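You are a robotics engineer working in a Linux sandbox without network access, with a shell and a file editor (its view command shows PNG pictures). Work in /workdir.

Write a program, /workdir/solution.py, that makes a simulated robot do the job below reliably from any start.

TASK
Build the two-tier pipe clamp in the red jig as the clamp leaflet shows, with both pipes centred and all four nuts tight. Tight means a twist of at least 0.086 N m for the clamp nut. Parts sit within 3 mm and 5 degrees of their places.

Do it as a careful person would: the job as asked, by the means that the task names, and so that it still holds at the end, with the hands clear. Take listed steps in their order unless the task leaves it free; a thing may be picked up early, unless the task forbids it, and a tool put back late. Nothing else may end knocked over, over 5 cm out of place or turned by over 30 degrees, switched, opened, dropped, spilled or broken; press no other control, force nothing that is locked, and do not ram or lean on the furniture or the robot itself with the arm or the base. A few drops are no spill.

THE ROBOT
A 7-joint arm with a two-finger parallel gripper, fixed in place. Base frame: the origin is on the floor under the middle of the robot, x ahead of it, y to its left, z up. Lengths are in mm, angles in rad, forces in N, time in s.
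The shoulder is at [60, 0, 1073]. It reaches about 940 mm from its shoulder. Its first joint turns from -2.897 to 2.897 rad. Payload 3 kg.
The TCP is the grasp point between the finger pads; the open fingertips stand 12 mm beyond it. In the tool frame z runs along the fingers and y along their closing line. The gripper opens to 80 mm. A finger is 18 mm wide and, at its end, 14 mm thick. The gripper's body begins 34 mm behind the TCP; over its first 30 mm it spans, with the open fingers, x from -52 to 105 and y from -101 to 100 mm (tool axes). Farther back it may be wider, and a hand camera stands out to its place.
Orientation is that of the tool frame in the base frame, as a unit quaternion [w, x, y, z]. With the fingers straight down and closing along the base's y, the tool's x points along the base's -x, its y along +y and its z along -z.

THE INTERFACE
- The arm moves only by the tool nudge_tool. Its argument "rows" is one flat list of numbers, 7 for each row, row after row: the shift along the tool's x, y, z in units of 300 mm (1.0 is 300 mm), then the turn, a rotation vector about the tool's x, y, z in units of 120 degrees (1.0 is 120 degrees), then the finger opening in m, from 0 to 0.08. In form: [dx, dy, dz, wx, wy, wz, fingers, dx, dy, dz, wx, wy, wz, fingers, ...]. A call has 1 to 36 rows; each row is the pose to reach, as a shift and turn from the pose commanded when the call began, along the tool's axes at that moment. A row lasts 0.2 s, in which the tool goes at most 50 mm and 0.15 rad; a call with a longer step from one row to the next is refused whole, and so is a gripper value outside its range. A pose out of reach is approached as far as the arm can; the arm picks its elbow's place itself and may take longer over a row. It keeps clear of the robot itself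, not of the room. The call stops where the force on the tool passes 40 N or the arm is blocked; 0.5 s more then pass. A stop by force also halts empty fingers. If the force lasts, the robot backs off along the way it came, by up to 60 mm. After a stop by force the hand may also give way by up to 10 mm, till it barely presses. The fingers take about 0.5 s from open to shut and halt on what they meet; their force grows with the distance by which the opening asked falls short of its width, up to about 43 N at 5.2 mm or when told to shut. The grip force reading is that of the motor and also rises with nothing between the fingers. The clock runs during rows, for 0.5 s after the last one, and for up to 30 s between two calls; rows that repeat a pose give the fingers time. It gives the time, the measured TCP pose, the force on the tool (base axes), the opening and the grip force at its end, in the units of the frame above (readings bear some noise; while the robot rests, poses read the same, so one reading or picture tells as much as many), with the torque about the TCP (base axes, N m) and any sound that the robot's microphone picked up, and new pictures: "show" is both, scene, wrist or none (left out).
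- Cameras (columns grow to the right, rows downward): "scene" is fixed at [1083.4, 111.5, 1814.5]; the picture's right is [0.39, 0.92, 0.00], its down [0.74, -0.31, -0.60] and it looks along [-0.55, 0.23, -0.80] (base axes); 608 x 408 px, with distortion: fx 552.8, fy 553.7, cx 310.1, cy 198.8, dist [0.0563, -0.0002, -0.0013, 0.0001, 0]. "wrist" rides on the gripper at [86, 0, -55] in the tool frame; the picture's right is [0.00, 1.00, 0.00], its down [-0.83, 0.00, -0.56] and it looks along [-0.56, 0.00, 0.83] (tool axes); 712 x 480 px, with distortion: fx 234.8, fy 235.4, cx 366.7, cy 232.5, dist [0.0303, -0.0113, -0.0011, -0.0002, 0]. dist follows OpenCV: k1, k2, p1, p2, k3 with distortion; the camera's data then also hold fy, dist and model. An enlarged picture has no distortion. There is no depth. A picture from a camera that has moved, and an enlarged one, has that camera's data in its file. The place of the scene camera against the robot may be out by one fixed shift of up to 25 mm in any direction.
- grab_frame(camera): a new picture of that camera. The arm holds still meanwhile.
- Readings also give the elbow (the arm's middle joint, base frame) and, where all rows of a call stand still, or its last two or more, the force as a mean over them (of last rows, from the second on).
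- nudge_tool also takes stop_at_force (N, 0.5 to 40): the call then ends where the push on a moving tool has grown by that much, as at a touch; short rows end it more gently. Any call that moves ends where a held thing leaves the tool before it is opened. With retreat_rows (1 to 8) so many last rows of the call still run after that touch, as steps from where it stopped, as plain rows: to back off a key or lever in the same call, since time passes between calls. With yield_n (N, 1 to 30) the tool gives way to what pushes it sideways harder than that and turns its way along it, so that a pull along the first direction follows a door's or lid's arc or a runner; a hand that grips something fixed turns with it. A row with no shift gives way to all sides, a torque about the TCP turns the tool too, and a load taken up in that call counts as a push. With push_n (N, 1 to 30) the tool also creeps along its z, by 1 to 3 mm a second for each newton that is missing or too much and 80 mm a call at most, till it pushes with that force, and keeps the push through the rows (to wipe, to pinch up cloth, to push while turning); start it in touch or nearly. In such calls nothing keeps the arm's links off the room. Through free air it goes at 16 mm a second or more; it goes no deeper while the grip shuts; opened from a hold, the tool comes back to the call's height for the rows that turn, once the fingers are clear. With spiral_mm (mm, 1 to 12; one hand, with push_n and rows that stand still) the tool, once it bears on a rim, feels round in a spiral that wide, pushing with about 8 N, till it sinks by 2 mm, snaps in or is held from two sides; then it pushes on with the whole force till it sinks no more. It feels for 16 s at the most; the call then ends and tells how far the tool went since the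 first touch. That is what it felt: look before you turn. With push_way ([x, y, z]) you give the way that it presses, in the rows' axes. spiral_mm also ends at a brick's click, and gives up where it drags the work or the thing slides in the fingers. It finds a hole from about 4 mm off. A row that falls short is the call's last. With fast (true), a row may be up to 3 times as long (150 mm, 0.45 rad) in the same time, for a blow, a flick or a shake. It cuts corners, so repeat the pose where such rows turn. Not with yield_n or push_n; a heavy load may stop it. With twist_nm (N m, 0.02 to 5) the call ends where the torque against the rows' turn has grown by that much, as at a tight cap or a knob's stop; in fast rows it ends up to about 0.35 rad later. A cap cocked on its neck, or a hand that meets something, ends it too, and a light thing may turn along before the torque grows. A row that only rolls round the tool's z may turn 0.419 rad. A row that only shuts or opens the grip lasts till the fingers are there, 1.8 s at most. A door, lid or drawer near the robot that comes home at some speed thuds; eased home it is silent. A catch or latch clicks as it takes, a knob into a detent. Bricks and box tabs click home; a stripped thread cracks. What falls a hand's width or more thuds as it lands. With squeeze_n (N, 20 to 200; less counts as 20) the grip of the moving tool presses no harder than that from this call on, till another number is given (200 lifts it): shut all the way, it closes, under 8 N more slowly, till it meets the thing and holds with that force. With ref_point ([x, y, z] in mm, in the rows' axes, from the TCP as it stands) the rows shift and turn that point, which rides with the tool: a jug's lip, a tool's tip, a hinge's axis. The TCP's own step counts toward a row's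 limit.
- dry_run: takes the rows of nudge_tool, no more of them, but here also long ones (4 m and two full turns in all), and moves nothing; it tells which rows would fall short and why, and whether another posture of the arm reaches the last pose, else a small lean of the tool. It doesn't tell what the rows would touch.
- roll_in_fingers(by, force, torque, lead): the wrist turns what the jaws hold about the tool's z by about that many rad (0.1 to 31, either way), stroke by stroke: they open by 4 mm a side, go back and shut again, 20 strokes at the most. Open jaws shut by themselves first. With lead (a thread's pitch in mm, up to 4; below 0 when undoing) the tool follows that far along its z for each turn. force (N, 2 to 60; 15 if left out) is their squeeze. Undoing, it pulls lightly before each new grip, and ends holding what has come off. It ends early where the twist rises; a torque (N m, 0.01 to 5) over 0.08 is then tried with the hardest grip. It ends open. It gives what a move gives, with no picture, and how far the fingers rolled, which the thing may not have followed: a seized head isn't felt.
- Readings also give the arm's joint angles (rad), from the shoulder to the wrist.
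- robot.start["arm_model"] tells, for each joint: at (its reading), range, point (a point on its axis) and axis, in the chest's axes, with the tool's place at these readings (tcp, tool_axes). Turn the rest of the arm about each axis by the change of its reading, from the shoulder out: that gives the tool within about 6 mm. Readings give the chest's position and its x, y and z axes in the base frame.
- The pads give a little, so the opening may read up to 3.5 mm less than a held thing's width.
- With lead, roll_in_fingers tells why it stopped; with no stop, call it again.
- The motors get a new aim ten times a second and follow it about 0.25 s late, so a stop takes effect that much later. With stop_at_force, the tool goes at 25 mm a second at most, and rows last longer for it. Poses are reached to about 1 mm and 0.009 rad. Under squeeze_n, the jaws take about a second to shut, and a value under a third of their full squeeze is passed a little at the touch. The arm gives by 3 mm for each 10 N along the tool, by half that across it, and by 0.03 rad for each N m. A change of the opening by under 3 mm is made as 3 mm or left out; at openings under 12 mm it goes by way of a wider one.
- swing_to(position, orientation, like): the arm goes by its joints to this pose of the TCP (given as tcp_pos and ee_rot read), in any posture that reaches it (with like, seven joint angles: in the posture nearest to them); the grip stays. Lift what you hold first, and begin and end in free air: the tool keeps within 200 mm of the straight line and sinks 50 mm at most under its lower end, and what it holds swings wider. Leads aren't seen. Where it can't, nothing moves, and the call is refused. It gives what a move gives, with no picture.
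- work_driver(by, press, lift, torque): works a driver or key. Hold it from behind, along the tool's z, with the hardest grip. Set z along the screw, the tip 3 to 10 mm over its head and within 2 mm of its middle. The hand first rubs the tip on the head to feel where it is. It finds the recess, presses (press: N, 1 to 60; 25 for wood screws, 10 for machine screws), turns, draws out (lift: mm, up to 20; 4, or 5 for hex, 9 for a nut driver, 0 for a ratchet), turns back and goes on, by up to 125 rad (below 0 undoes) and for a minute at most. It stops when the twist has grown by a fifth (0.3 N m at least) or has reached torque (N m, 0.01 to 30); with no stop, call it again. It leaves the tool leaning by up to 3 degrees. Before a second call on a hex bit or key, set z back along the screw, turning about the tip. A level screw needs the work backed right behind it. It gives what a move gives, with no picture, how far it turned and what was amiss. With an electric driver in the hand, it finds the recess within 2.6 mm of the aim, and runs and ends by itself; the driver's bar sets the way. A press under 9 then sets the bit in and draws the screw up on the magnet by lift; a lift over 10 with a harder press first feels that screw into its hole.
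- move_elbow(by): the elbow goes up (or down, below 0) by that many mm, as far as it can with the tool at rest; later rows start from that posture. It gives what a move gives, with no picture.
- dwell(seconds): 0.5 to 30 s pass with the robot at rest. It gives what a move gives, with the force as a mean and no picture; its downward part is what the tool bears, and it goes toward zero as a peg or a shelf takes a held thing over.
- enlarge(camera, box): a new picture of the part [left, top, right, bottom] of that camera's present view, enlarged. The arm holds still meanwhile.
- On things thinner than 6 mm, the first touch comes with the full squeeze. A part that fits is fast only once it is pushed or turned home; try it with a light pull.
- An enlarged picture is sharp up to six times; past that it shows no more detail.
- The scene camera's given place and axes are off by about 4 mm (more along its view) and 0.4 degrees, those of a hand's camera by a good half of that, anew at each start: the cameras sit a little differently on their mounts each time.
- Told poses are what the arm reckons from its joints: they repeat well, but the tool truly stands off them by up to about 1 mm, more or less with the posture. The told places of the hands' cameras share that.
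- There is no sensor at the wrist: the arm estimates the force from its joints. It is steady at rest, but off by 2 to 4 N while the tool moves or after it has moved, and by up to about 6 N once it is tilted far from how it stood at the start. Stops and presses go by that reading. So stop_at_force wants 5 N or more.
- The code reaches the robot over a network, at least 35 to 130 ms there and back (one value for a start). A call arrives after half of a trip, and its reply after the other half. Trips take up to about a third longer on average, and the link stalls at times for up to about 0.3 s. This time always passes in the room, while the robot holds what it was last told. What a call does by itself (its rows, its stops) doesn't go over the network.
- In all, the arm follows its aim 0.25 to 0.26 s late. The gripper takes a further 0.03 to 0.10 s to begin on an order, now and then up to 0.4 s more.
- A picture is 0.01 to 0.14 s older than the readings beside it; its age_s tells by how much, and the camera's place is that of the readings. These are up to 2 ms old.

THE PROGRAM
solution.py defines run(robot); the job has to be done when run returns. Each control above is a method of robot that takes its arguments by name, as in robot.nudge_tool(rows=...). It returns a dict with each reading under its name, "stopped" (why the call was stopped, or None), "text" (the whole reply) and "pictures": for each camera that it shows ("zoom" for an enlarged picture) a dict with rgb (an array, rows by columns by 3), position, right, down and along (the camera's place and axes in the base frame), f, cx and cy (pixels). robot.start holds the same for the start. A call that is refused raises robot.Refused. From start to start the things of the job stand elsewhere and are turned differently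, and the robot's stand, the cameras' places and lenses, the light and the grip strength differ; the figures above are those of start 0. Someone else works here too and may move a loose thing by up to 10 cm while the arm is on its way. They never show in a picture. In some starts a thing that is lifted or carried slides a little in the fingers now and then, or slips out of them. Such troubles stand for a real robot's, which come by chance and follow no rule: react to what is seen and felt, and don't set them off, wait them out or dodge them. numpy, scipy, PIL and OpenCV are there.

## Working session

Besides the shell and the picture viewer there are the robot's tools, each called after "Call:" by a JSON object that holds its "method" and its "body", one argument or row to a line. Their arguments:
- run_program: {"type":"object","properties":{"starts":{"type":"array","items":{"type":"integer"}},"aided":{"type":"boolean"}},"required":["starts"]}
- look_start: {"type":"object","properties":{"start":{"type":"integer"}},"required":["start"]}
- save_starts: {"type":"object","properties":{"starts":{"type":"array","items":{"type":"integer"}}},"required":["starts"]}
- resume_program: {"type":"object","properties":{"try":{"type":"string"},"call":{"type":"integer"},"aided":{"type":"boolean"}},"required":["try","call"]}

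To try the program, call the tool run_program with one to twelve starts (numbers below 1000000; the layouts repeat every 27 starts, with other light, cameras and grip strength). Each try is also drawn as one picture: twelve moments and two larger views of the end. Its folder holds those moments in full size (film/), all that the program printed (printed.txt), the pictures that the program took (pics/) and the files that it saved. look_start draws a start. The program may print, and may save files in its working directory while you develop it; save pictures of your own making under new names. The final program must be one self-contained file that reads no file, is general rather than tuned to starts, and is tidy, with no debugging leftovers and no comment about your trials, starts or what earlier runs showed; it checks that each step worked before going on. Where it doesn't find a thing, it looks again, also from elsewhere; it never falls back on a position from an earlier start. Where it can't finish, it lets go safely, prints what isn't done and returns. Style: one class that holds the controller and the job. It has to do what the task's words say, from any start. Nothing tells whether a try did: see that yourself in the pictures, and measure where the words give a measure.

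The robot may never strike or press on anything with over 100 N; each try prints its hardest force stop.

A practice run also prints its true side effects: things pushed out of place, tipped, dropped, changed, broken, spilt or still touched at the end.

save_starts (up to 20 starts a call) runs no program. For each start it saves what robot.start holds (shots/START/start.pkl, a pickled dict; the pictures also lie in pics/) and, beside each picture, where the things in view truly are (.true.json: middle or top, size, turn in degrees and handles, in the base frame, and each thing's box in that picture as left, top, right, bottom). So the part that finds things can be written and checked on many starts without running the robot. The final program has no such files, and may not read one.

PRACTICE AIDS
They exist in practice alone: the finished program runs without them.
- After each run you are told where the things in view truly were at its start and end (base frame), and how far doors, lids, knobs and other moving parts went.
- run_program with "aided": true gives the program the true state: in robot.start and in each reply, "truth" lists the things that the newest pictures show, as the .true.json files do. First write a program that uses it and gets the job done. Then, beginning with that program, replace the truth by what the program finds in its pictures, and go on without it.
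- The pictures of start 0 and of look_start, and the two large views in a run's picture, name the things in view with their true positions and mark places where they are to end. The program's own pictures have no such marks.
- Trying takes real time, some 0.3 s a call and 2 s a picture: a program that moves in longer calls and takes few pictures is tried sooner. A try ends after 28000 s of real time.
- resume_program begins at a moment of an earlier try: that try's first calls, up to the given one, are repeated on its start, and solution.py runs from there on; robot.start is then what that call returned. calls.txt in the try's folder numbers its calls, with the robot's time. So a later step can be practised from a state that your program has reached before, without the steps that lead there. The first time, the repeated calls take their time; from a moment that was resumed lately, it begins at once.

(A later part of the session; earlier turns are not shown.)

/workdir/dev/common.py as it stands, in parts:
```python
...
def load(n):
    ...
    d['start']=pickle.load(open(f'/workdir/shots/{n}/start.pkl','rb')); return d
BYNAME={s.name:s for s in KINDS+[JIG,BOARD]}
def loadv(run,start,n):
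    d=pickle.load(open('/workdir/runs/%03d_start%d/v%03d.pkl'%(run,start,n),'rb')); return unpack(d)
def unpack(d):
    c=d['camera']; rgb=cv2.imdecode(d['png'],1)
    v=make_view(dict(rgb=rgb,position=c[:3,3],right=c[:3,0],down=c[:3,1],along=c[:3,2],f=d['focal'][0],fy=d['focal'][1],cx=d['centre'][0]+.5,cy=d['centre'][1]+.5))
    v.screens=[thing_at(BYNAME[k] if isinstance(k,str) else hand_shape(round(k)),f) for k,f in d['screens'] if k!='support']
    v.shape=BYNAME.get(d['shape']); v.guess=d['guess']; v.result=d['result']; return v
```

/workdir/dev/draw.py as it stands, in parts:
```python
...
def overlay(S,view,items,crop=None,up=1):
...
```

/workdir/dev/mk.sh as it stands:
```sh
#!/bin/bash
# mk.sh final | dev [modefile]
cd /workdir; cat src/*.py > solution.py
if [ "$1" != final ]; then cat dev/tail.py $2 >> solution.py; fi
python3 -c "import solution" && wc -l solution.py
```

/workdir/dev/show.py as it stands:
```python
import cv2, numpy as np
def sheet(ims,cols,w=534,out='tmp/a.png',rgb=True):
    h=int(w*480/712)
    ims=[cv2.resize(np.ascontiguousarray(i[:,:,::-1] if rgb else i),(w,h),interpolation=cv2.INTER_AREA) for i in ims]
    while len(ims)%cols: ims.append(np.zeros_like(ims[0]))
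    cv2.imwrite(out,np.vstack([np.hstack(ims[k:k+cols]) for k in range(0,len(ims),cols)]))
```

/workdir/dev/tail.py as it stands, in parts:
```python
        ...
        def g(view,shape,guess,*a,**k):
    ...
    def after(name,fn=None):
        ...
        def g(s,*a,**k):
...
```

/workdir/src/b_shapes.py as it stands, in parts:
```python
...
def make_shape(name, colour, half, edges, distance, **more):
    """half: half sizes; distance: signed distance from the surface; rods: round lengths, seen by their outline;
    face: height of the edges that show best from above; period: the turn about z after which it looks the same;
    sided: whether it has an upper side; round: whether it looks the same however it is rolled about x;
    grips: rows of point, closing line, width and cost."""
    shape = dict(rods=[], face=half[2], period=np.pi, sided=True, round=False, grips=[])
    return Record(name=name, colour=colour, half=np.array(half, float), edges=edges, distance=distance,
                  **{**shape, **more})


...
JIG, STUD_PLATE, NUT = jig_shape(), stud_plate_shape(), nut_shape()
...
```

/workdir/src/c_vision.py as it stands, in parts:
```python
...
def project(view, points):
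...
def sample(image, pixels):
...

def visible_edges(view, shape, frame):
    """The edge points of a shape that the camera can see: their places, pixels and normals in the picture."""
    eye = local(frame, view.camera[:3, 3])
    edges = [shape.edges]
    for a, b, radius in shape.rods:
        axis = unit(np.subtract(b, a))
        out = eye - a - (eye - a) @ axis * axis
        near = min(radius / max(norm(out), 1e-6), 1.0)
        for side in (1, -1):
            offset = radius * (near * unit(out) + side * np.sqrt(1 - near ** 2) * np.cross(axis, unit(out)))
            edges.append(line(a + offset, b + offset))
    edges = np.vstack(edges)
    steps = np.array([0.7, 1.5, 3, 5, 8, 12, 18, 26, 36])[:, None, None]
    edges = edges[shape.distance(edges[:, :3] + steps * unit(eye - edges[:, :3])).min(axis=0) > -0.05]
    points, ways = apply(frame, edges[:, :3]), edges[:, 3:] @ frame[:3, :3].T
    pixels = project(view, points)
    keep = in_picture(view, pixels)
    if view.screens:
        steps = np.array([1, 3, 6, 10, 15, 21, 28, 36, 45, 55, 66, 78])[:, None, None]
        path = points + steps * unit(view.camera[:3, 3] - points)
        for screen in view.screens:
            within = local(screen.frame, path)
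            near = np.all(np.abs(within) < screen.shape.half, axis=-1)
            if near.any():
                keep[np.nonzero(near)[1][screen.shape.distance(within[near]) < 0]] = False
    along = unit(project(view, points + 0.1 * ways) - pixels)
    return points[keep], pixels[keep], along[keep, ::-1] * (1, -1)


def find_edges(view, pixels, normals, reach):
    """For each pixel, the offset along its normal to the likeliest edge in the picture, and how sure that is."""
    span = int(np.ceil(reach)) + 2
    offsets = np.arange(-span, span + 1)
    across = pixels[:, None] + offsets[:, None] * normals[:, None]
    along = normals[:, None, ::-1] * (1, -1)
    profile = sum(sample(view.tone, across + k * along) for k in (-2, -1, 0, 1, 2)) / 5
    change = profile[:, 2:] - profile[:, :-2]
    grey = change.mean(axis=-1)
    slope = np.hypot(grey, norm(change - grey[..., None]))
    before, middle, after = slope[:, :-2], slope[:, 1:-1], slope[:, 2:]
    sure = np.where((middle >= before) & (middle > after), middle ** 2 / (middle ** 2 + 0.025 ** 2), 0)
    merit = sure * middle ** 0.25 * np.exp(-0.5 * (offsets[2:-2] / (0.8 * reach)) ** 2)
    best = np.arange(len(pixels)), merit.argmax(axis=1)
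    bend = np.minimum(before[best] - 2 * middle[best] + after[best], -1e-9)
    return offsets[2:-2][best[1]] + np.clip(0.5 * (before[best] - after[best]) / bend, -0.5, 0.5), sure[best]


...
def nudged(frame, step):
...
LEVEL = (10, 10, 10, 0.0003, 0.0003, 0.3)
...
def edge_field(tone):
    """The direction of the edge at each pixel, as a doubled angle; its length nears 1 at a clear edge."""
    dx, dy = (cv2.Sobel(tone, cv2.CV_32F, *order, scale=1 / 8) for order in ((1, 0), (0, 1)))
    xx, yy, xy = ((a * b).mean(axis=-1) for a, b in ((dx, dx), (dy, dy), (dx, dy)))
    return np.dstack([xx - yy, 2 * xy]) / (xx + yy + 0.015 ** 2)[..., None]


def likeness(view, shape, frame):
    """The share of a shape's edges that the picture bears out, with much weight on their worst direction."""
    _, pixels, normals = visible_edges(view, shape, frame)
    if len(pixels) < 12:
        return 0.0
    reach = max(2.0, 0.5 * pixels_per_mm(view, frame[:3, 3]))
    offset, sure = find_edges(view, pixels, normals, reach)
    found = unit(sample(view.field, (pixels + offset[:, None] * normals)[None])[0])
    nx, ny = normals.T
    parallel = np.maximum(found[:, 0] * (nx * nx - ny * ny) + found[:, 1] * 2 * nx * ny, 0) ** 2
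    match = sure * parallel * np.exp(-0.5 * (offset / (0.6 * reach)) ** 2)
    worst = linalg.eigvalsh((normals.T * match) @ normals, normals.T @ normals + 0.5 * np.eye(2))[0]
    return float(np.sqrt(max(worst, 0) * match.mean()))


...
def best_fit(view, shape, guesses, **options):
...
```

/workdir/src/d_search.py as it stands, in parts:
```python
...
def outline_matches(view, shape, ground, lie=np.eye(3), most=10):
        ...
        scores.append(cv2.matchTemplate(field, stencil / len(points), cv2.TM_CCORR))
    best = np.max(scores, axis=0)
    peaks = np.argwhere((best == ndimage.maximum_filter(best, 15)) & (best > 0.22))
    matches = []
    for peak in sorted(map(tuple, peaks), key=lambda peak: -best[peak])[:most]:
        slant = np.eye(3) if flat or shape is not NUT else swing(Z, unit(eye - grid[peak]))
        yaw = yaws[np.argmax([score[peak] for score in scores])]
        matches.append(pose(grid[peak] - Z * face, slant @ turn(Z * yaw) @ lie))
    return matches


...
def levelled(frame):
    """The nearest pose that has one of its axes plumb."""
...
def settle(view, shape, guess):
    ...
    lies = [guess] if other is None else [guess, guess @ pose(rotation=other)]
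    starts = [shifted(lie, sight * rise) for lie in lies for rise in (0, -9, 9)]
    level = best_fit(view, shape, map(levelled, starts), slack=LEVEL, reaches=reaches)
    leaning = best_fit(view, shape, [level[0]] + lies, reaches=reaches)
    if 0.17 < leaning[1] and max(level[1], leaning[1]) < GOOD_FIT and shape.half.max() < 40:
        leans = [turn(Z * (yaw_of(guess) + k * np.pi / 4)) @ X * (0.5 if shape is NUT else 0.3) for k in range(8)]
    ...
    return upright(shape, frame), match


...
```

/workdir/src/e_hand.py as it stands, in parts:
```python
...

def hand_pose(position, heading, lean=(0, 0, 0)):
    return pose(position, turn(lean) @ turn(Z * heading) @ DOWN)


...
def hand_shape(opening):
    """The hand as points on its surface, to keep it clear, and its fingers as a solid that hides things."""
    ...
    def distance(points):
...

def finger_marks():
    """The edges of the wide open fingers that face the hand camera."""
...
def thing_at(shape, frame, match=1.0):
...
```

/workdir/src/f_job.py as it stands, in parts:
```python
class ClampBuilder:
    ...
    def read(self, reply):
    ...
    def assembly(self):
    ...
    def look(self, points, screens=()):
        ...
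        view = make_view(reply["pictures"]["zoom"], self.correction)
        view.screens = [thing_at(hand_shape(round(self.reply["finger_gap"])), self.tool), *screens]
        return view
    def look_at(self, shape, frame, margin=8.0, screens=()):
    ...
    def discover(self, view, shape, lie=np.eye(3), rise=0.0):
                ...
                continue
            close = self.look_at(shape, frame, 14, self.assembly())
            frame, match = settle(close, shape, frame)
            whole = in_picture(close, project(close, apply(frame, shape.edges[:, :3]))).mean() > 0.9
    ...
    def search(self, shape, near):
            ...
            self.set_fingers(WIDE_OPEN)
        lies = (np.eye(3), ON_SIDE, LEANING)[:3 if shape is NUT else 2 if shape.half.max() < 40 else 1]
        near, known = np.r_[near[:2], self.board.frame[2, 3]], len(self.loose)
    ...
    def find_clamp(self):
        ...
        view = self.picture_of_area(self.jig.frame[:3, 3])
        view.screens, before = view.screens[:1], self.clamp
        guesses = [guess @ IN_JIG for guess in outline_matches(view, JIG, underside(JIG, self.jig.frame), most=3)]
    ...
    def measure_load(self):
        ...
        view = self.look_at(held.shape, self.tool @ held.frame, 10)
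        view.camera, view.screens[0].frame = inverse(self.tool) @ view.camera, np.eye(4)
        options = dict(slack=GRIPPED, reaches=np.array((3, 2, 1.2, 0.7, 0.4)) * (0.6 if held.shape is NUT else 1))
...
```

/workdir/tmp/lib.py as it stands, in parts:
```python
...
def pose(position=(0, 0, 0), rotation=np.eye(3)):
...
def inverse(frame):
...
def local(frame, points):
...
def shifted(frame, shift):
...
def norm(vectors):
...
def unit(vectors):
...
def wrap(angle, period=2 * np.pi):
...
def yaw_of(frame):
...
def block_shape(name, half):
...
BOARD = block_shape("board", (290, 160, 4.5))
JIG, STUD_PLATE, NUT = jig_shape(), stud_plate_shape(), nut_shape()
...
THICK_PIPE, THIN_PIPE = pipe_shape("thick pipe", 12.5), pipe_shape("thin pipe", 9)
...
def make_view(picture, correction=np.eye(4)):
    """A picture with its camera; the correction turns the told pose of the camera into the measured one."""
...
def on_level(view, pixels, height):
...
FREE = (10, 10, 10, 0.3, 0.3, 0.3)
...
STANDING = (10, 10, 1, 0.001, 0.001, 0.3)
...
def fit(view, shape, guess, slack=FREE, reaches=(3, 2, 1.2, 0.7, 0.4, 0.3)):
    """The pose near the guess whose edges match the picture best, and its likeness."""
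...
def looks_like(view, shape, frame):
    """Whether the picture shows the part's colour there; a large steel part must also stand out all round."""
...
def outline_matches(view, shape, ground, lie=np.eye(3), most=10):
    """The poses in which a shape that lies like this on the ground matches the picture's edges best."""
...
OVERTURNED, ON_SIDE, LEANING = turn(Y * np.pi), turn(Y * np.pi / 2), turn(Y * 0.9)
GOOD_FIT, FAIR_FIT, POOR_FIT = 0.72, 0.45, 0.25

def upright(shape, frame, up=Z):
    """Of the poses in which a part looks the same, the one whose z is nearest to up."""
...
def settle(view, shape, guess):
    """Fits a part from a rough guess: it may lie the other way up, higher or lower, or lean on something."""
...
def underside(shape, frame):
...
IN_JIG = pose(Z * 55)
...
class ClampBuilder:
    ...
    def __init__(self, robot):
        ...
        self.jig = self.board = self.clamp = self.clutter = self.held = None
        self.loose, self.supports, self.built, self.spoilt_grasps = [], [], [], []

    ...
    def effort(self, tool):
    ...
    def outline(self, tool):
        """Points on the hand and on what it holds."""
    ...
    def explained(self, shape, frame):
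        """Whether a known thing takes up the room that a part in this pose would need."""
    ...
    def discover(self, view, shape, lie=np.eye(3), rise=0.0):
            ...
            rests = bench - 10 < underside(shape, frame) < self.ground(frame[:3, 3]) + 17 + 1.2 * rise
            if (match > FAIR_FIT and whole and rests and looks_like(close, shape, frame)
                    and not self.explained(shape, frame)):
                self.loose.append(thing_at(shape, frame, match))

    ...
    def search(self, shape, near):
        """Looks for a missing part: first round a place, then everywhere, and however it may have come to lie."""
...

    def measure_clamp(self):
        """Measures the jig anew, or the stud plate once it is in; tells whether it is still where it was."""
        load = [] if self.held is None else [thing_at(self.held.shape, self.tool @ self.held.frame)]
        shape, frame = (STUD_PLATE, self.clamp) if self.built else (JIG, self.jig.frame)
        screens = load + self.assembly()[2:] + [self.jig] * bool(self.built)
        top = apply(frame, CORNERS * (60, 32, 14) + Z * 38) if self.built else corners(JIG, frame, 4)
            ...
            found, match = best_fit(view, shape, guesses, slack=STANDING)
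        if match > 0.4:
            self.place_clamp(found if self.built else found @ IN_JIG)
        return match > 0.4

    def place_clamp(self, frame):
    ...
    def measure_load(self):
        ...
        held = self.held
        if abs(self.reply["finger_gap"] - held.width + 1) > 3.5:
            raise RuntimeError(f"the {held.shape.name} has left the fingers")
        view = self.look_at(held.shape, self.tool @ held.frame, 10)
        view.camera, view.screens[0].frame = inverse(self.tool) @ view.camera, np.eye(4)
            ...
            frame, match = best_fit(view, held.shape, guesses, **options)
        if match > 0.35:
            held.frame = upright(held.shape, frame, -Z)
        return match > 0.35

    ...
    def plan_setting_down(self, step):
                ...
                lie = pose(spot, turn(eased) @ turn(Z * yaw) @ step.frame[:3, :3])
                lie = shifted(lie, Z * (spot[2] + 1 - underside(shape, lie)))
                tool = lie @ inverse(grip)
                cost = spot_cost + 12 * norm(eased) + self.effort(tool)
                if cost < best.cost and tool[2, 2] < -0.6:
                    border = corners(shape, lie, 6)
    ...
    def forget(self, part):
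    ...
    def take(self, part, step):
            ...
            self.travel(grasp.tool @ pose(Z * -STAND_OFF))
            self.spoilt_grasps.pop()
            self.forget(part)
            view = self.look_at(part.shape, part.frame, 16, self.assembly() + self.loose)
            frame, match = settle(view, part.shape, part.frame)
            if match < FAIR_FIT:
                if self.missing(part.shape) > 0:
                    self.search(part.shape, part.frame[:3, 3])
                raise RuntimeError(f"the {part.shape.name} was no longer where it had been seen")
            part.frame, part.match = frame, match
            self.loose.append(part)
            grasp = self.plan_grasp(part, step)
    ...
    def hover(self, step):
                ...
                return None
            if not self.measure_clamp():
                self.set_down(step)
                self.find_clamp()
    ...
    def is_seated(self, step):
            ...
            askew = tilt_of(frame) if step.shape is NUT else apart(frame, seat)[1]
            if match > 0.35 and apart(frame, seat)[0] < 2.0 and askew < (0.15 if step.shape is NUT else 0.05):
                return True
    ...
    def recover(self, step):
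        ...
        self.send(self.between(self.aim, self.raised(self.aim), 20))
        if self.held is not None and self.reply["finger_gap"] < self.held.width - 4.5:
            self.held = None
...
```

```bash
cd /workdir && python3 - <<'E'
p='src/c_vision.py'; s=open(p).read()
s=s.replace('''    span = int(np.ceil(reach)) + 2
''','''    span = int(np.ceil(reach)) + 6
''')
s=s.replace('''    before, middle, after = slope[:, :-2], slope[:, 1:-1], slope[:, 2:]
    sure = np.where((middle >= before) & (middle > after), middle ** 2 / (middle ** 2 + 0.025 ** 2), 0)
    merit = sure * middle ** 0.25 * np.exp(-0.5 * (offsets[2:-2] / (0.8 * reach)) ** 2)
    best = np.arange(len(pixels)), merit.argmax(axis=1)
    bend = np.minimum(before[best] - 2 * middle[best] + after[best], -1e-9)
    return offsets[2:-2][best[1]] + np.clip''','''    before, middle, after = slope[:, 4:-6], slope[:, 5:-5], slope[:, 6:-4]
    shading = np.minimum(slope[:, :-10], slope[:, 10:])
    crisp = np.maximum(middle - shading, 0) ** 2 / (middle + 1e-6) * ((middle >= before) & (middle > after))
    sure = crisp ** 2 / (crisp ** 2 + 0.018 ** 2)
    merit = sure * crisp ** 0.25 * np.exp(-0.5 * (offsets[6:-6] / (0.8 * reach)) ** 2)
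    best = np.arange(len(pixels)), merit.argmax(axis=1)
    bend = np.minimum(before[best] - 2 * middle[best] + after[best], -1e-9)
    return offsets[6:-6][best[1]] + np.clip''')
s=s.replace('''    return np.dstack([xx - yy, 2 * xy]) / (xx + yy + 0.015 ** 2)[..., None]
''','''    shading = cv2.erode(cv2.blur(xx + yy, (3, 3)), np.ones((9, 9)))
    return np.dstack([xx - yy, 2 * xy]) / (xx + yy + 8 * shading + 0.013 ** 2)[..., None]
''')
old=s[s.index("    if view.screens:\n"):s.index("    along = unit(project(view, points + 0.1")]
s=s.replace(old,'''    for screen in view.screens:
        keep[keep] = ~hidden(screen, points[keep], view.camera[:3, 3])
''')
s=s.replace('''def visible_edges(''','''def hidden(screen, points, eye):
    """Which of the points a thing hides from the eye."""
    points = local(screen.frame, points)
    sight = local(screen.frame, eye) - points + 1e-9
    low, high = np.sort([(side * screen.shape.half - points) / sight for side in (1, -1)], axis=0)
    enter, leave = np.maximum(low.max(axis=1), 1 / norm(sight)), np.minimum(high.min(axis=1), 1)
    result = enter < leave
    if result.any():
        shares = np.linspace(enter[result], leave[result], 14)[1:-1, :, None]
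        result[result] = screen.shape.distance(points[result] + shares * sight[result]).min(axis=0) < 0
    return result


def visible_edges(''')
open(p,'w').write(s)
p='src/e_hand.py'; s=open(p).read()
s=s.replace('''def finger_marks''','''def hand_screens(tool, opening):
    """The fingers and the palm, as far as they hide things from the hand camera."""
    return [thing_at(hand_shape(round(opening)), tool), thing_at(PALM, tool @ pose(Z * -54))]


def finger_marks''')
s=s.replace('''

def hand_pose''','''PALM = block_shape("palm", (22, 102, 22))


def hand_pose''').replace("]\nPALM","]\nPALM").replace("\n\nPALM","\nPALM")
open(p,'w').write(s)
p='src/f_job.py'; s=open(p).read()
s=s.replace('''[thing_at(hand_shape(round(self.reply["finger_gap"])), self.tool), *screens]''','''[*hand_screens(self.tool, self.reply["finger_gap"]), *screens]''')
s=s.replace("view.screens[:1], self.clamp","view.screens[:2], self.clamp")
s=s.replace("view.camera, view.screens[0].frame = inverse(self.tool) @ view.camera, np.eye(4)","view.camera, view.screens = inverse(self.tool) @ view.camera, hand_screens(np.eye(4), held.width)")
open(p,'w').write(s)
p='dev/common.py'; s=open(p).read()
s=s.replace("KINDS+[JIG,BOARD]","KINDS+[JIG,BOARD,PALM]").replace("    v.shape=BYNAME","    if v.screens and not any(k=='palm' for k,f in d['screens']): v.screens.insert(1,thing_at(PALM,v.screens[0].frame@pose(Z*-54)))\n    v.shape=BYNAME")
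open(p,'w').write(s)
E
sed -n 1,14p src/e_hand.py; cd dev && python3 det3.py
```

```text
# ---------------------------------------------------------------- the hand

DOWN = np.diag([-1.0, 1, -1])
WIDE_OPEN, RELEASE, STAND_OFF = 80.0, 10, 45.0
HAND_BODY = [((-21, -102, -76), (21, 102, -33)), ((-26, -102, -76), (26, 102, -48)),
             ((-32, -102, -112), (32, 102, -72)), ((-53, -17, -88), (-26, 17, -44)),
             ((67, -23, -92), (119, 23, -41)), ((25, -8, -100), (80, 8, -61)), ((-56, -56, -190), (56, 56, -110))]
PALM = block_shape("palm", (22, 102, 22))


def hand_pose(position, heading, lean=(0, 0, 0)):
    return pose(position, turn(lean) @ turn(Z * heading) @ DOWN)


thick pipe 0:r0 e7  e19.0 m0.32 | 1:r0 e3  e0.8 m0.78 | 2:r0 e6  e15.1 m0.38 | 3:r0 e7  e4.5 m0.36 | 4:r0 e7  e52.6 m0.49 | 5:r0 e5  e0.7 m0.72 | 6:r0 e5  e53.8 m0.50 | 7:r0 e5  e0.6 m0.75 | 8:r0 e8  e9.3 m0.26 | 9:r0 e8  e14.5 m0.23 | 10:r0 e5  e0.8 m0.74 | 11:r0 e6  e11.3 m0.32 | 12:r0 e5  e1.2 m0.72 | 13:r0 e5  e2.9 m0.38 | 14:r0 e12 COL e17.4 m0.24 | 15:r0 e7  e1.9 m0.71 | 16:r0 e6  e11.3 m0.36 | 17:r0 e5  e16.9 m0.38 | 18:r0 e5  e1.9 m0.35 | 19:r0 e7  e5.1 m0.36 | 20:r2 e8  e14.9 m0.29 | 21:r2 e8  e7.3 m0.26 | 22:r0 e5  e11.3 m0.35 | 23:r0 e6  e15.2 m0.30 | 24:r0 e5  e0.7 m0.70 | 25:r0 e5  e1.1 m0.75 | 26:r0 e6  e1.0 m0.75
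thin pipe 0:r0 e2  e2.3 m0.68 | 1:r0 e4  e1.3 m0.70 | 2:r0 e6  e1.2 m0.69 | 3:r0 e5  e29.0 m0.51 | 4:r0 e7  e46.3 m0.38 | 5:r0 e4  e1.6 m0.69 | 6:r0 e2  e4.8 m0.78 | 7:r0 e8  e7.0 m0.19 | 8:r2 e4  e1.4 m0.65 | 9:r0 e7  e11.0 m0.10 | 10:r1 e5  e1.6 m0.71 | 11:r0 e5  e0.7 m0.63 | 12:r2 e6  e32.2 m0.48 | 13:r1 e4  e4.5 m0.87 | 14:r0 e3  e1.6 m0.67 | 15:r1 e4  e1.0 m0.70 | 16:r0 e5  e2.0 m0.77 | 17:r2 e5  e4.9 m0.81 | 18:r0 e6  e10.2 m0.46 | 19:r0 e2  e1.3 m0.70 | 20:r3 e5  e58.4 m0.53 | 21:r1 e7  e36.0 m0.29 | 22:r0 e4  e1.9 m0.68 | 23:r0 e5  e1.5 m0.63 | 24:r0 e8  e3.3 m0.66 | 25:r0 e6  e1.2 m0.64 | 26:r0 e4  e1.3 m0.75
stud plate 0:r0 e12  e1.3 m0.55 | 1:r0 e12  e0.5 m0.60 | 2:r1 e12  e1.2 m0.63 | 3:r0 e13  e0.9 m0.56 | 4:r0 e13  e2.3 m0.60 | 5:r1 e13  e11.1 m0.21 | 6:r0 e12  e0.6 m0.58 | 7:r0 e12  e0.6 m0.59 | 8:r0 e13  e0.9 m0.70 | 9:r0 e12  e0.7 m0.67 | 10:r0 e12  e0.9 m0.56 | 11:r0 e12  e0.6 m0.59 | 12:r0 e13  e1.1 m0.64 | 13:r0 e12  e0.2 m0.67 | 14:r0 e13  e1.1 m0.56 | 15:r0 e13  e1.1 m0.62 | 16:r0 e12  e0.9 m0.63 | 17:r0 e13  e0.7 m0.63 | 18:r0 e14  e0.5 m0.60 | 19:r0 e12  e1.1 m0.71 | 20:r0 e12  e0.2 m0.63 | 21:r0 e12  e0.2 m0.67 | 22:r0 e12  e0.8 m0.73 | 23:r0 e12  e0.3 m0.60 | 24:r0 e12  e0.7 m0.53 | 25:r0 e12  e0.8 m0.66 | 26:r0 e12  e0.5 m0.60
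```

```bash
cd /workdir/dev && cat > t1.py <<'E'
from common import *
ims=[]
for n in (0,4,8,14):
    sh=THICK_PIPE
    d=load(n); t=[t for t in d['things'] if t['name'].startswith('thick')][0]; c=np.array(t['centre'],float)
    vs=[make_view(p,d['C']) for p in d['tiles']]; v=min(vs,key=lambda v:norm(project(v,c)-v.size/2))
    G=outline_matches(v,sh,747); g=min(G,key=lambda g:norm(g[:3,3]-c)); print(local(g,c),np.degrees(wrap(yaw_of(g)-yaw_of(d['board']),np.pi)))
    f,m=settle(v,sh,g); ims.append(overlay(S,v,[(sh,g),(sh,f)],20))
    w=Record(**vars(v)); w.rgb=np.dstack([norm(v.field)*255]*3); ims.append(overlay(S,w,[(sh,g)],20))
sheet(ims,4,400,'../tmp/a.png')
E
python3 t1.py
```

```text
[6.1  2.08 1.5 ] -3.0000000000000044
[5.46 4.15 1.5 ] -1.1351351351351326
[-6.    5.32  1.5 ] 3.7297297297297307
[ 3.9 11.1  1.5] -0.8648648648648702
```

View /workdir/tmp/a.png

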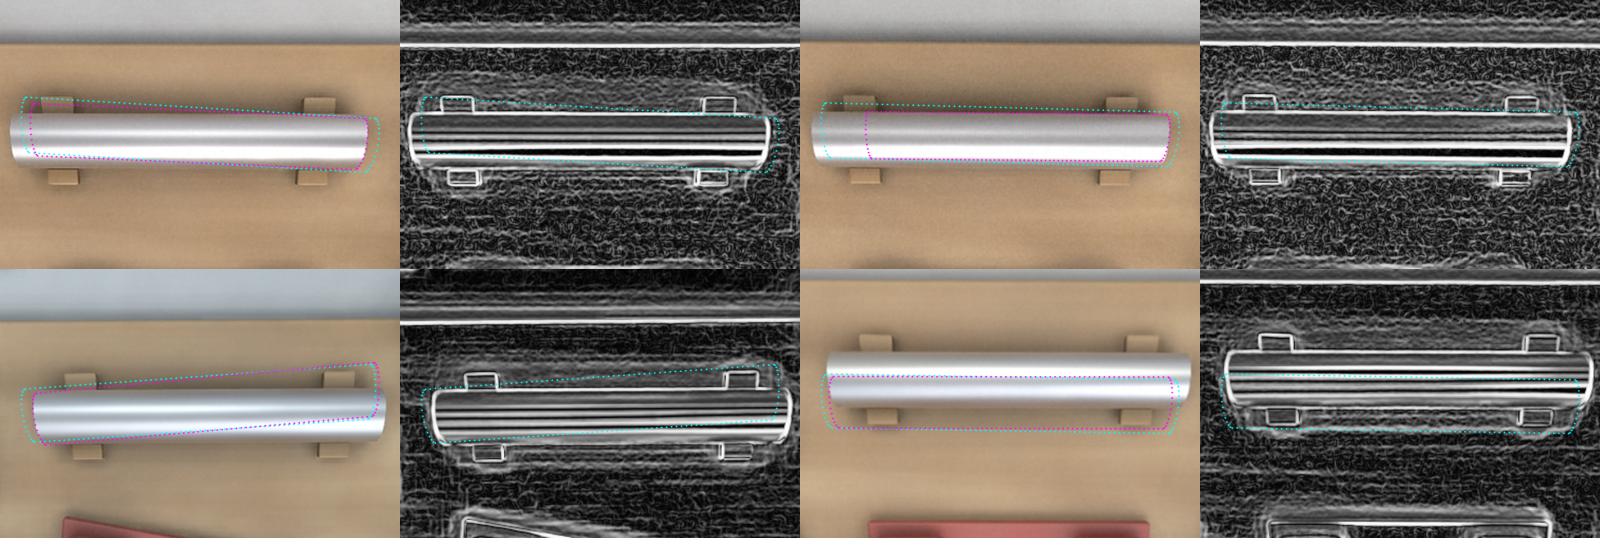

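```bash
cd /workdir && python3 - <<'E'
p='src/c_vision.py'; s=open(p).read()
s=s.replace('''    nx, ny = normals.T
    parallel = np.maximum(found[:, 0] * (nx * nx - ny * ny) + found[:, 1] * 2 * nx * ny, 0) ** 2
    match = sure * parallel * ''','''    match = sure * agreement(found, normals) ** 2 * ''')
s=s.replace('''def likeness(''','''def agreement(field, normals):
    nx, ny = normals.T
    return np.maximum(field[..., 0] * (nx * nx - ny * ny) + field[..., 1] * 2 * nx * ny, 0)


def snap(view, shape, guess):
    """Of many small level shifts and turns of a long part, the one in which its sides and its ends lie on edges."""
    points, _, normals = visible_edges(view, shape, guess)
    if len(points) < 12:
        return guess
    shifts = np.linspace(-12, 12, 19)
    steps = np.array(list(product(shifts, shifts, [0], [0], [0], np.linspace(-0.08, 0.08, 9))))
    moved = points + steps[:, None, :3] + np.cross(steps[:, None, 3:], points - guess[:3, 3])
    rarity = np.sum(normals @ np.linalg.inv(normals.T @ normals + np.eye(2)) * normals, axis=1)
    return nudged(guess, steps[np.argmax(agreement(sample(view.field, project(view, moved)), normals) @ rarity)])


def likeness(''')
open(p,'w').write(s)
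p='src/d_search.py'; s=open(p).read()
s=s.replace('''    starts = [shifted(lie, sight * rise) for lie in lies for rise in (0, -9, 9)]
    level = best_fit(view, shape, map(levelled, starts), slack=LEVEL, reaches=reaches)
''','''    starts = [levelled(shifted(lie, sight * rise)) for lie in lies for rise in (0, -9, 9)]
    if shape.long:
        starts = [starts[0]] + [snap(view, shape, start) for start in starts]
    level = best_fit(view, shape, starts, slack=LEVEL, reaches=reaches)
''').replace("and shape.half.max() < 40:","and not shape.long:")
open(p,'w').write(s)
p='src/b_shapes.py'; s=open(p).read()
s=s.replace("sided=True, round=False, grips=[])","sided=True, round=False, long=max(half) > 40, grips=[])")
open(p,'w').write(s)
p='src/f_job.py'; s=open(p).read()
s=s.replace("[:3 if shape is NUT else 2 if shape.half.max() < 40 else 1]","[:3 if shape is NUT else 1 if shape.long else 2]")
open(p,'w').write(s)
E
cd dev && time python3 det3.py
```

```text
thick pipe 0:r0 e7  e1.5 m0.73 | 1:r0 e3  e0.8 m0.78 | 2:r0 e6  e1.0 m0.66 | 3:r0 e7  e0.7 m0.70 | 4:r0 e7  e1.7 m0.69 | 5:r0 e5  e0.7 m0.72 | 6:r0 e5  e0.8 m0.66 | 7:r0 e5  e0.6 m0.75 | 8:r0 e8  e1.5 m0.71 | 9:r0 e8  e0.9 m0.61 | 10:r0 e5  e0.8 m0.74 | 11:r0 e6  e1.0 m0.71 | 12:r0 e5  e1.2 m0.72 | 13:r0 e5  e1.1 m0.75 | 14:r0 e12 COL e1.0 m0.74 | 15:r0 e7  e1.9 m0.71 | 16:r0 e6  e1.2 m0.79 | 17:r0 e5  e1.1 m0.76 | 18:r0 e5  e0.7 m0.66 | 19:r0 e7  e0.9 m0.62 | 20:r2 e8  e1.2 m0.68 | 21:r2 e8  e0.9 m0.66 | 22:r0 e5  e0.9 m0.68 | 23:r0 e6  e0.9 m0.64 | 24:r0 e5  e0.7 m0.70 | 25:r0 e5  e1.1 m0.75 | 26:r0 e6  e1.0 m0.75
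thin pipe 0:r0 e2  e2.3 m0.68 | 1:r0 e4  e1.3 m0.70 | 2:r0 e6  e1.2 m0.70 | 3:r0 e5  e31.0 m0.51 | 4:r0 e7  e2.2 m0.51 | 5:r0 e4  e1.7 m0.69 | 6:r0 e2  e15.4 m0.81 | 7:r0 e8  e1.5 m0.75 | 8:r2 e4  e1.4 m0.65 | 9:r0 e7  e1.7 m0.57 | 10:r1 e5  e1.5 m0.71 | 11:r0 e5  e0.7 m0.63 | 12:r2 e6  e32.0 m0.48 | 13:r1 e4  e15.0 m0.84 | 14:r0 e3  e1.6 m0.67 | 15:r1 e4  e1.0 m0.70 | 16:r0 e5  e2.0 m0.77 | 17:r2 e5  e15.2 m0.83 | 18:r0 e6  e1.2 m0.59 | 19:r0 e2  e1.3 m0.70 | 20:r3 e5  e1.3 m0.71 | 21:r1 e7  e5.6 m0.84 | 22:r0 e4  e1.9 m0.68 | 23:r0 e5  e1.5 m0.63 | 24:r0 e8  e0.9 m0.63 | 25:r0 e6  e1.1 m0.64 | 26:r0 e4  e1.3 m0.75
stud plate 0:r0 e12  e1.3 m0.55 | 1:r0 e12  e0.5 m0.60 | 2:r1 e12  e1.2 m0.63 | 3:r0 e13  e0.4 m0.60 | 4:r0 e13  e2.3 m0.60 | 5:r1 e13  e0.6 m0.68 | 6:r0 e12  e0.6 m0.58 | 7:r0 e12  e0.6 m0.59 | 8:r0 e13  e0.9 m0.70 | 9:r0 e12  e0.7 m0.67 | 10:r0 e12  e0.9 m0.56 | 11:r0 e12  e0.6 m0.59 | 12:r0 e13  e1.1 m0.64 | 13:r0 e12  e0.2 m0.67 | 14:r0 e13  e1.1 m0.56 | 15:r0 e13  e1.1 m0.62 | 16:r0 e12  e0.9 m0.63 | 17:r0 e13  e0.7 m0.63 | 18:r0 e14  e0.5 m0.60 | 19:r0 e12  e1.1 m0.71 | 20:r0 e12  e0.2 m0.63 | 21:r0 e12  e0.2 m0.67 | 22:r0 e12  e0.8 m0.73 | 23:r0 e12  e0.3 m0.60 | 24:r0 e12  e0.7 m0.53 | 25:r0 e12  e0.8 m0.66 | 26:r0 e12  e0.5 m0.60
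real	0m48.954s
user	0m47.378s
sys	0m1.315s
```

```bash
cd /workdir && python3 - <<'E'
p='src/d_search.py'; s=open(p).read()
s=s.replace('''    return matches
''','''    return [snap(view, shape, match) for match in matches] if shape.long else matches
''')
open(p,'w').write(s)
p='src/f_job.py'; s=open(p).read()
s=s.replace('''            close = self.look_at(shape, frame, 14, self.assembly())
''','''            frame = pose(on_level(view, project(view, frame[:3, 3]), guess[2, 3]), frame[:3, :3])
            close = self.look_at(shape, frame, 14, self.assembly())
''')
open(p,'w').write(s)
E
cd dev; cat > refit.py <<'E'
from common import *
import re,collections
st=collections.defaultdict(list)
for run in sys.argv[1:]:
  for dr in sorted(glob.glob('/workdir/runs/%03d_start*'%int(run))):
    log=open(dr+'/log.txt').read().split('\n'); after=False; seen=set()
    for l in log:
        after|='SURVEY' in l
        m=re.match(r' *[\d.]+ +v(\d+) (\w+) (.*) m(\d\.\d+)',l)
        if not m or not after or m[1] in seen: continue
        seen.add(m[1]); v=unpack(pickle.load(open(dr+'/v%03d.pkl'%int(m[1]),'rb'))); f=v.result[0]
        stage='held' if norm(f[:3,3])<100 else m[2]
        if stage=='fit' and v.shape is STUD_PLATE: stage+=' '+(v.screens[2].shape.name if v.screens[2].frame[2,3]>860 else 'empty')
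        g,mm=fit(v,v.shape,f,STANDING if stage.startswith('fit ') else FREE,reaches=(0.7,.4,.3))
        st[v.shape.name,stage].append((mm,v.result[1],dr[14:].replace('start','')+':'+m[1]))
for k in sorted(st):
    a=sorted(st[k]); print(k,len(a),'med %.2f (was %.2f)'%(np.median([x[0] for x in a]),np.median([x[1] for x in a])),' '.join('%.2f(%.2f)%s'%x for x in a[:3]))
E
python3 refit.py 16
```

```text
('gold spacer plate', 'fit') 6 med 0.91 (was 0.91) 0.90(0.90)016_0:81 0.90(0.90)016_0:75 0.91(0.91)016_13:85
('gold spacer plate', 'held') 12 med 0.74 (was 0.72) 0.71(0.72)016_0:77 0.72(0.71)016_12:74 0.72(0.71)016_12:75
('gold spacer plate', 'settle') 6 med 0.90 (was 0.89) 0.87(0.87)016_0:76 0.88(0.87)016_0:70 0.89(0.89)016_12:79
('green half shell', 'fit') 16 med 0.85 (was 0.86) 0.76(0.76)016_13:73 0.80(0.80)016_13:67 0.80(0.81)016_12:72
('green half shell', 'held') 33 med 0.82 (was 0.82) 0.77(0.77)016_13:50 0.77(0.76)016_0:48 0.77(0.79)016_8:49
('green half shell', 'settle') 17 med 0.93 (was 0.92) 0.89(0.89)016_0:46 0.90(0.89)016_12:49 0.91(0.90)016_12:43
('jig', 'fit') 10 med 0.52 (was 0.47) 0.40(0.42)016_15:46 0.45(0.47)016_0:38 0.46(0.49)016_13:40
('stud plate', 'fit empty') 34 med 0.66 (was 0.67) 0.52(0.51)016_12:65 0.53(0.52)016_12:77 0.53(0.53)016_0:50
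('stud plate', 'fit gold spacer plate') 6 med 0.67 (was 0.67) 0.50(0.50)016_12:76 0.55(0.54)016_0:79 0.63(0.63)016_13:83
('stud plate', 'fit green half shell') 16 med 0.69 (was 0.64) 0.55(0.52)016_12:46 0.57(0.57)016_12:64 0.60(0.55)016_0:67
('stud plate', 'fit thick pipe') 7 med 0.50 (was 0.39) 0.45(0.32)016_15:69 0.46(0.34)016_15:75 0.47(0.32)016_15:81
('stud plate', 'held') 11 med 0.83 (was 0.82) 0.20(0.21)016_3:51 0.68(0.69)016_13:37 0.72(0.72)016_0:35
('stud plate', 'settle') 18 med 0.56 (was 0.52) 0.13(0.13)016_3:72 0.20(0.19)016_3:71 0.22(0.23)016_3:77
('thick pipe', 'fit') 3 med 0.72 (was 0.71) 0.71(0.71)016_0:57 0.72(0.71)016_12:60 0.74(0.75)016_13:59
('thick pipe', 'held') 14 med 0.69 (was 0.67) 0.61(0.63)016_15:80 0.62(0.60)016_15:68 0.63(0.62)016_12:57
('thick pipe', 'settle') 17 med 0.47 (was 0.51) 0.25(0.35)016_8:63 0.34(0.35)016_8:53 0.34(0.31)016_8:60
```

```bash
cd /workdir && python3 dev/vs.py 16_15:46,47,48 16_12:65,76,60; grep -B3 -A12 "v46 " runs/016_start15/log.txt | cut -c1-170 | head -24
```

```text
  59.0   v45 best_fit jig m0.41 d [0. 0. 0.] a0.0 at [302.4 560.  760. ] y3.8 t0.0
  61.6   felt short 0.4 F [-0.6, -1.2, -5.2]
  61.6  lowered [-0.2 -0.2  0.3] y0.0 t0.2 fall 0 F [-0.6, -1.2, -5.2]
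  63.3   v46 fit jig m0.42 d [ 0.6 -0.3 -0.4] a0.1 at [303.  559.6 759.6] y3.8 t0.0
  63.3   v46 best_fit jig m0.42 d [ 0.  0. -0.] a0.0 at [303.1 559.6 759.5] y3.8 t0.1
  63.3   v47 fit stud plate m0.89 d [-0.7 -0.1  0.8] a0.2 at [302.2 559.6 815.3] y3.8 t0.1
  63.3 DONE 1 stud plate cpu 1.1 real 110
  63.3  grasp green half shell [ -24.  -171.6   12.1] y113.1 t14.6 grip [0. 0. 6.] y-180.0 t180.0 w 70 askew 0.00 cost 2.8 wt 0.2 cpu 0.1
  69.1   v48 settle green half shell m0.91 d [ 0.  -0.4  0.2] a0.2 at [287.9 387.6 756.9] y116.8 t14.4
  69.1  grasp green half shell [ -24.  -171.9   12.2] y113.1 t14.4 grip [0. 0. 6.] y-180.0 t180.0 w 70 askew 0.00 cost 1.6 wt 0.2 cpu 0.1
  74.0   felt short 0.4 F [-0.5, -2.0, 1.8]
  76.9  taken gap 69.2 q [-0.7  0.5  1.5  2.6 -0.9  0.5 -0.4]
  76.9   v49 fit green half shell m0.84 d [-0.3 -0.2  0.4] a0.5 at [-0.1 -0.2  6.2] y179.7 t179.8
  80.7   v50 fit green half shell m0.78 d [0.  0.2 0.4] a0.5 at [-0.  -0.1  6.6] y-179.9 t179.5
  80.7   v51 fit stud plate m0.74 d [-0.6  0.1  0.6] a0.1 at [302.4 559.8 815.2] y3.8 t0.1
  86.0   felt short 0.5 F [-0.6, -1.4, 0.3]
  86.0  lowered [-0.1  0.8 42.6] y-0.2 t0.2 fall 42 F [-0.6, -1.4, 0.3]
```

View /workdir/tmp/a.png

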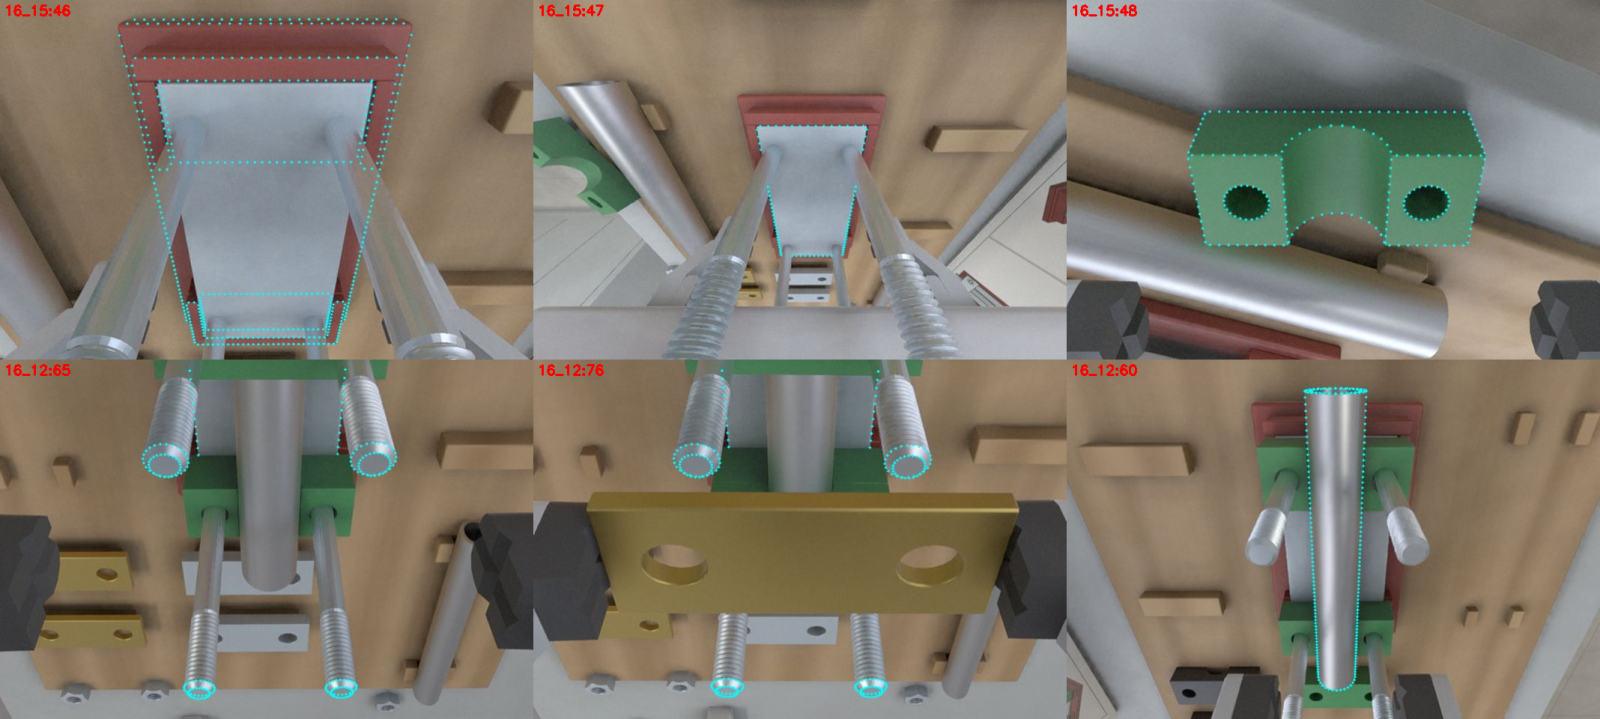

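```bash
cd /workdir && cat > dev/ed.py <<'E'
def rep(name,*pairs):
    import glob
    p=glob.glob('/workdir/src/%s_*.py'%name)[0] if len(name)==1 else '/workdir/'+name; s=open(p).read()
    for a,b in zip(pairs[::2],pairs[1::2]):
        assert s.count(a)==1,(s.count(a),a); s=s.replace(a,b)
    open(p,'w').write(s)
def redef(name,fn,new):
    """replace a whole function/method"""
    import glob,re
    p=glob.glob('/workdir/src/%s_*.py'%name)[0]; s=open(p).read()
    m=re.search(r'^( *)def %s\('%fn,s,re.M); ind=m[1]
    e=re.compile(r'\n\n+(?= {0,%d}\S)'%len(ind)).search(s,m.end()); end=e.start() if e else len(s.rstrip())
    open(p,'w').write(s[:m.start()]+new.strip('\n')+s[end:])
E
cd dev && python3 - <<'E'
from ed import *
rep('f',
'self.loose, self.supports, self.built, self.spoilt_grasps = [], [], [], []','self.loose, self.supports, self.built, self.spoilt_grasps, self.doubts = [], [], [], [], []',
'''            if (match > FAIR_FIT and whole and rests and looks_like(close, shape, frame)
                    and not self.explained(shape, frame)):
''','''            needed = FAIR_FIT + 0.08 * sum(norm(doubt - frame[:3, 3]) < 15 for doubt in self.doubts)
            if match > needed and whole and rests and looks_like(close, shape, frame) and not self.explained(shape, frame):
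''',
'''            self.spoilt_grasps.pop()
            self.forget(part)
            view''','''            self.forget(part)
            view''',
'''            if match < FAIR_FIT:
                if self.missing''','''            if match < FAIR_FIT:
                self.doubts.append(part.frame[:3, 3])
                if self.missing''',
'''            part.frame, part.match = frame, match
''','''            self.spoilt_grasps.pop()
            part.frame, part.match = frame, match
''',
'''    def measure_clamp(self):''','''    def measure_clamp(self, *screens):''',
'''        load = [] if self.held is None else [thing_at(self.held.shape, self.tool @ self.held.frame)]
        shape, frame = (STUD''','''        shape, frame = (STUD''',
'screens = load + self.assembly()[2:] + [self.jig] * bool(self.built)','screens = [*screens, *(thing for thing in self.assembly() if thing.shape is not shape)]',
'''        if match > 0.4:
            self.place_clamp(found if self.built else found @ IN_JIG)
        return match > 0.4''','''        if match > POOR_FIT:
            self.place_clamp(found if self.built else found @ IN_JIG)
        return match > POOR_FIT''',
'''            if not self.measure_clamp():
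                self.set_down''','''            if not self.measure_clamp(thing_at(step.shape, self.tool @ self.held.frame)):
                self.set_down''',
'''            if not self.measure_clamp():
                continue''','''            if not self.measure_clamp(thing_at(step.shape, self.clamp @ step.frame)):
                continue''',
'''        if abs(self.reply["finger_gap"] - held.width + 1) > 3.5:
            raise RuntimeError(f"the {held.shape.name} has left the fingers")
''','',
'''        if match > 0.35:
            held.frame = upright(held.shape, frame, -Z)
        return match > 0.35''','''        if match > POOR_FIT:
            held.frame = upright(held.shape, frame, -Z)
        else:
            self.read(self.robot.dwell(seconds=2))
        if self.is_empty():
            raise RuntimeError(f"the {held.shape.name} has left the fingers")
        return match > POOR_FIT

    def is_empty(self):
        return self.reply["finger_gap"] < 3''',
'''self.held is not None and self.reply["finger_gap"] < self.held.width - 4.5:''','''self.held is not None and self.is_empty():''',
'if match > 0.35 and apart','if match > POOR_FIT and apart',
'''                lie = shifted(lie, Z * (spot[2] + 1 - underside(shape, lie)))
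                tool = lie @ inverse(grip)
                cost = spot_cost + 12 * norm(eased) + self.effort(tool)
''','''                lie = shifted(lie, Z * (spot[2] + 1 - self.outline(lie @ inverse(grip))[:, 2].min()))
                tool, drop = lie @ inverse(grip), underside(shape, lie) - spot[2]
                cost = spot_cost + 12 * norm(eased) + drop + self.effort(tool)
''')
rep('d','0.72, 0.45, 0.25','0.72, 0.45, 0.34')
E
cd ..; dev/mk.sh dev
```

```text
1430 solution.py
```

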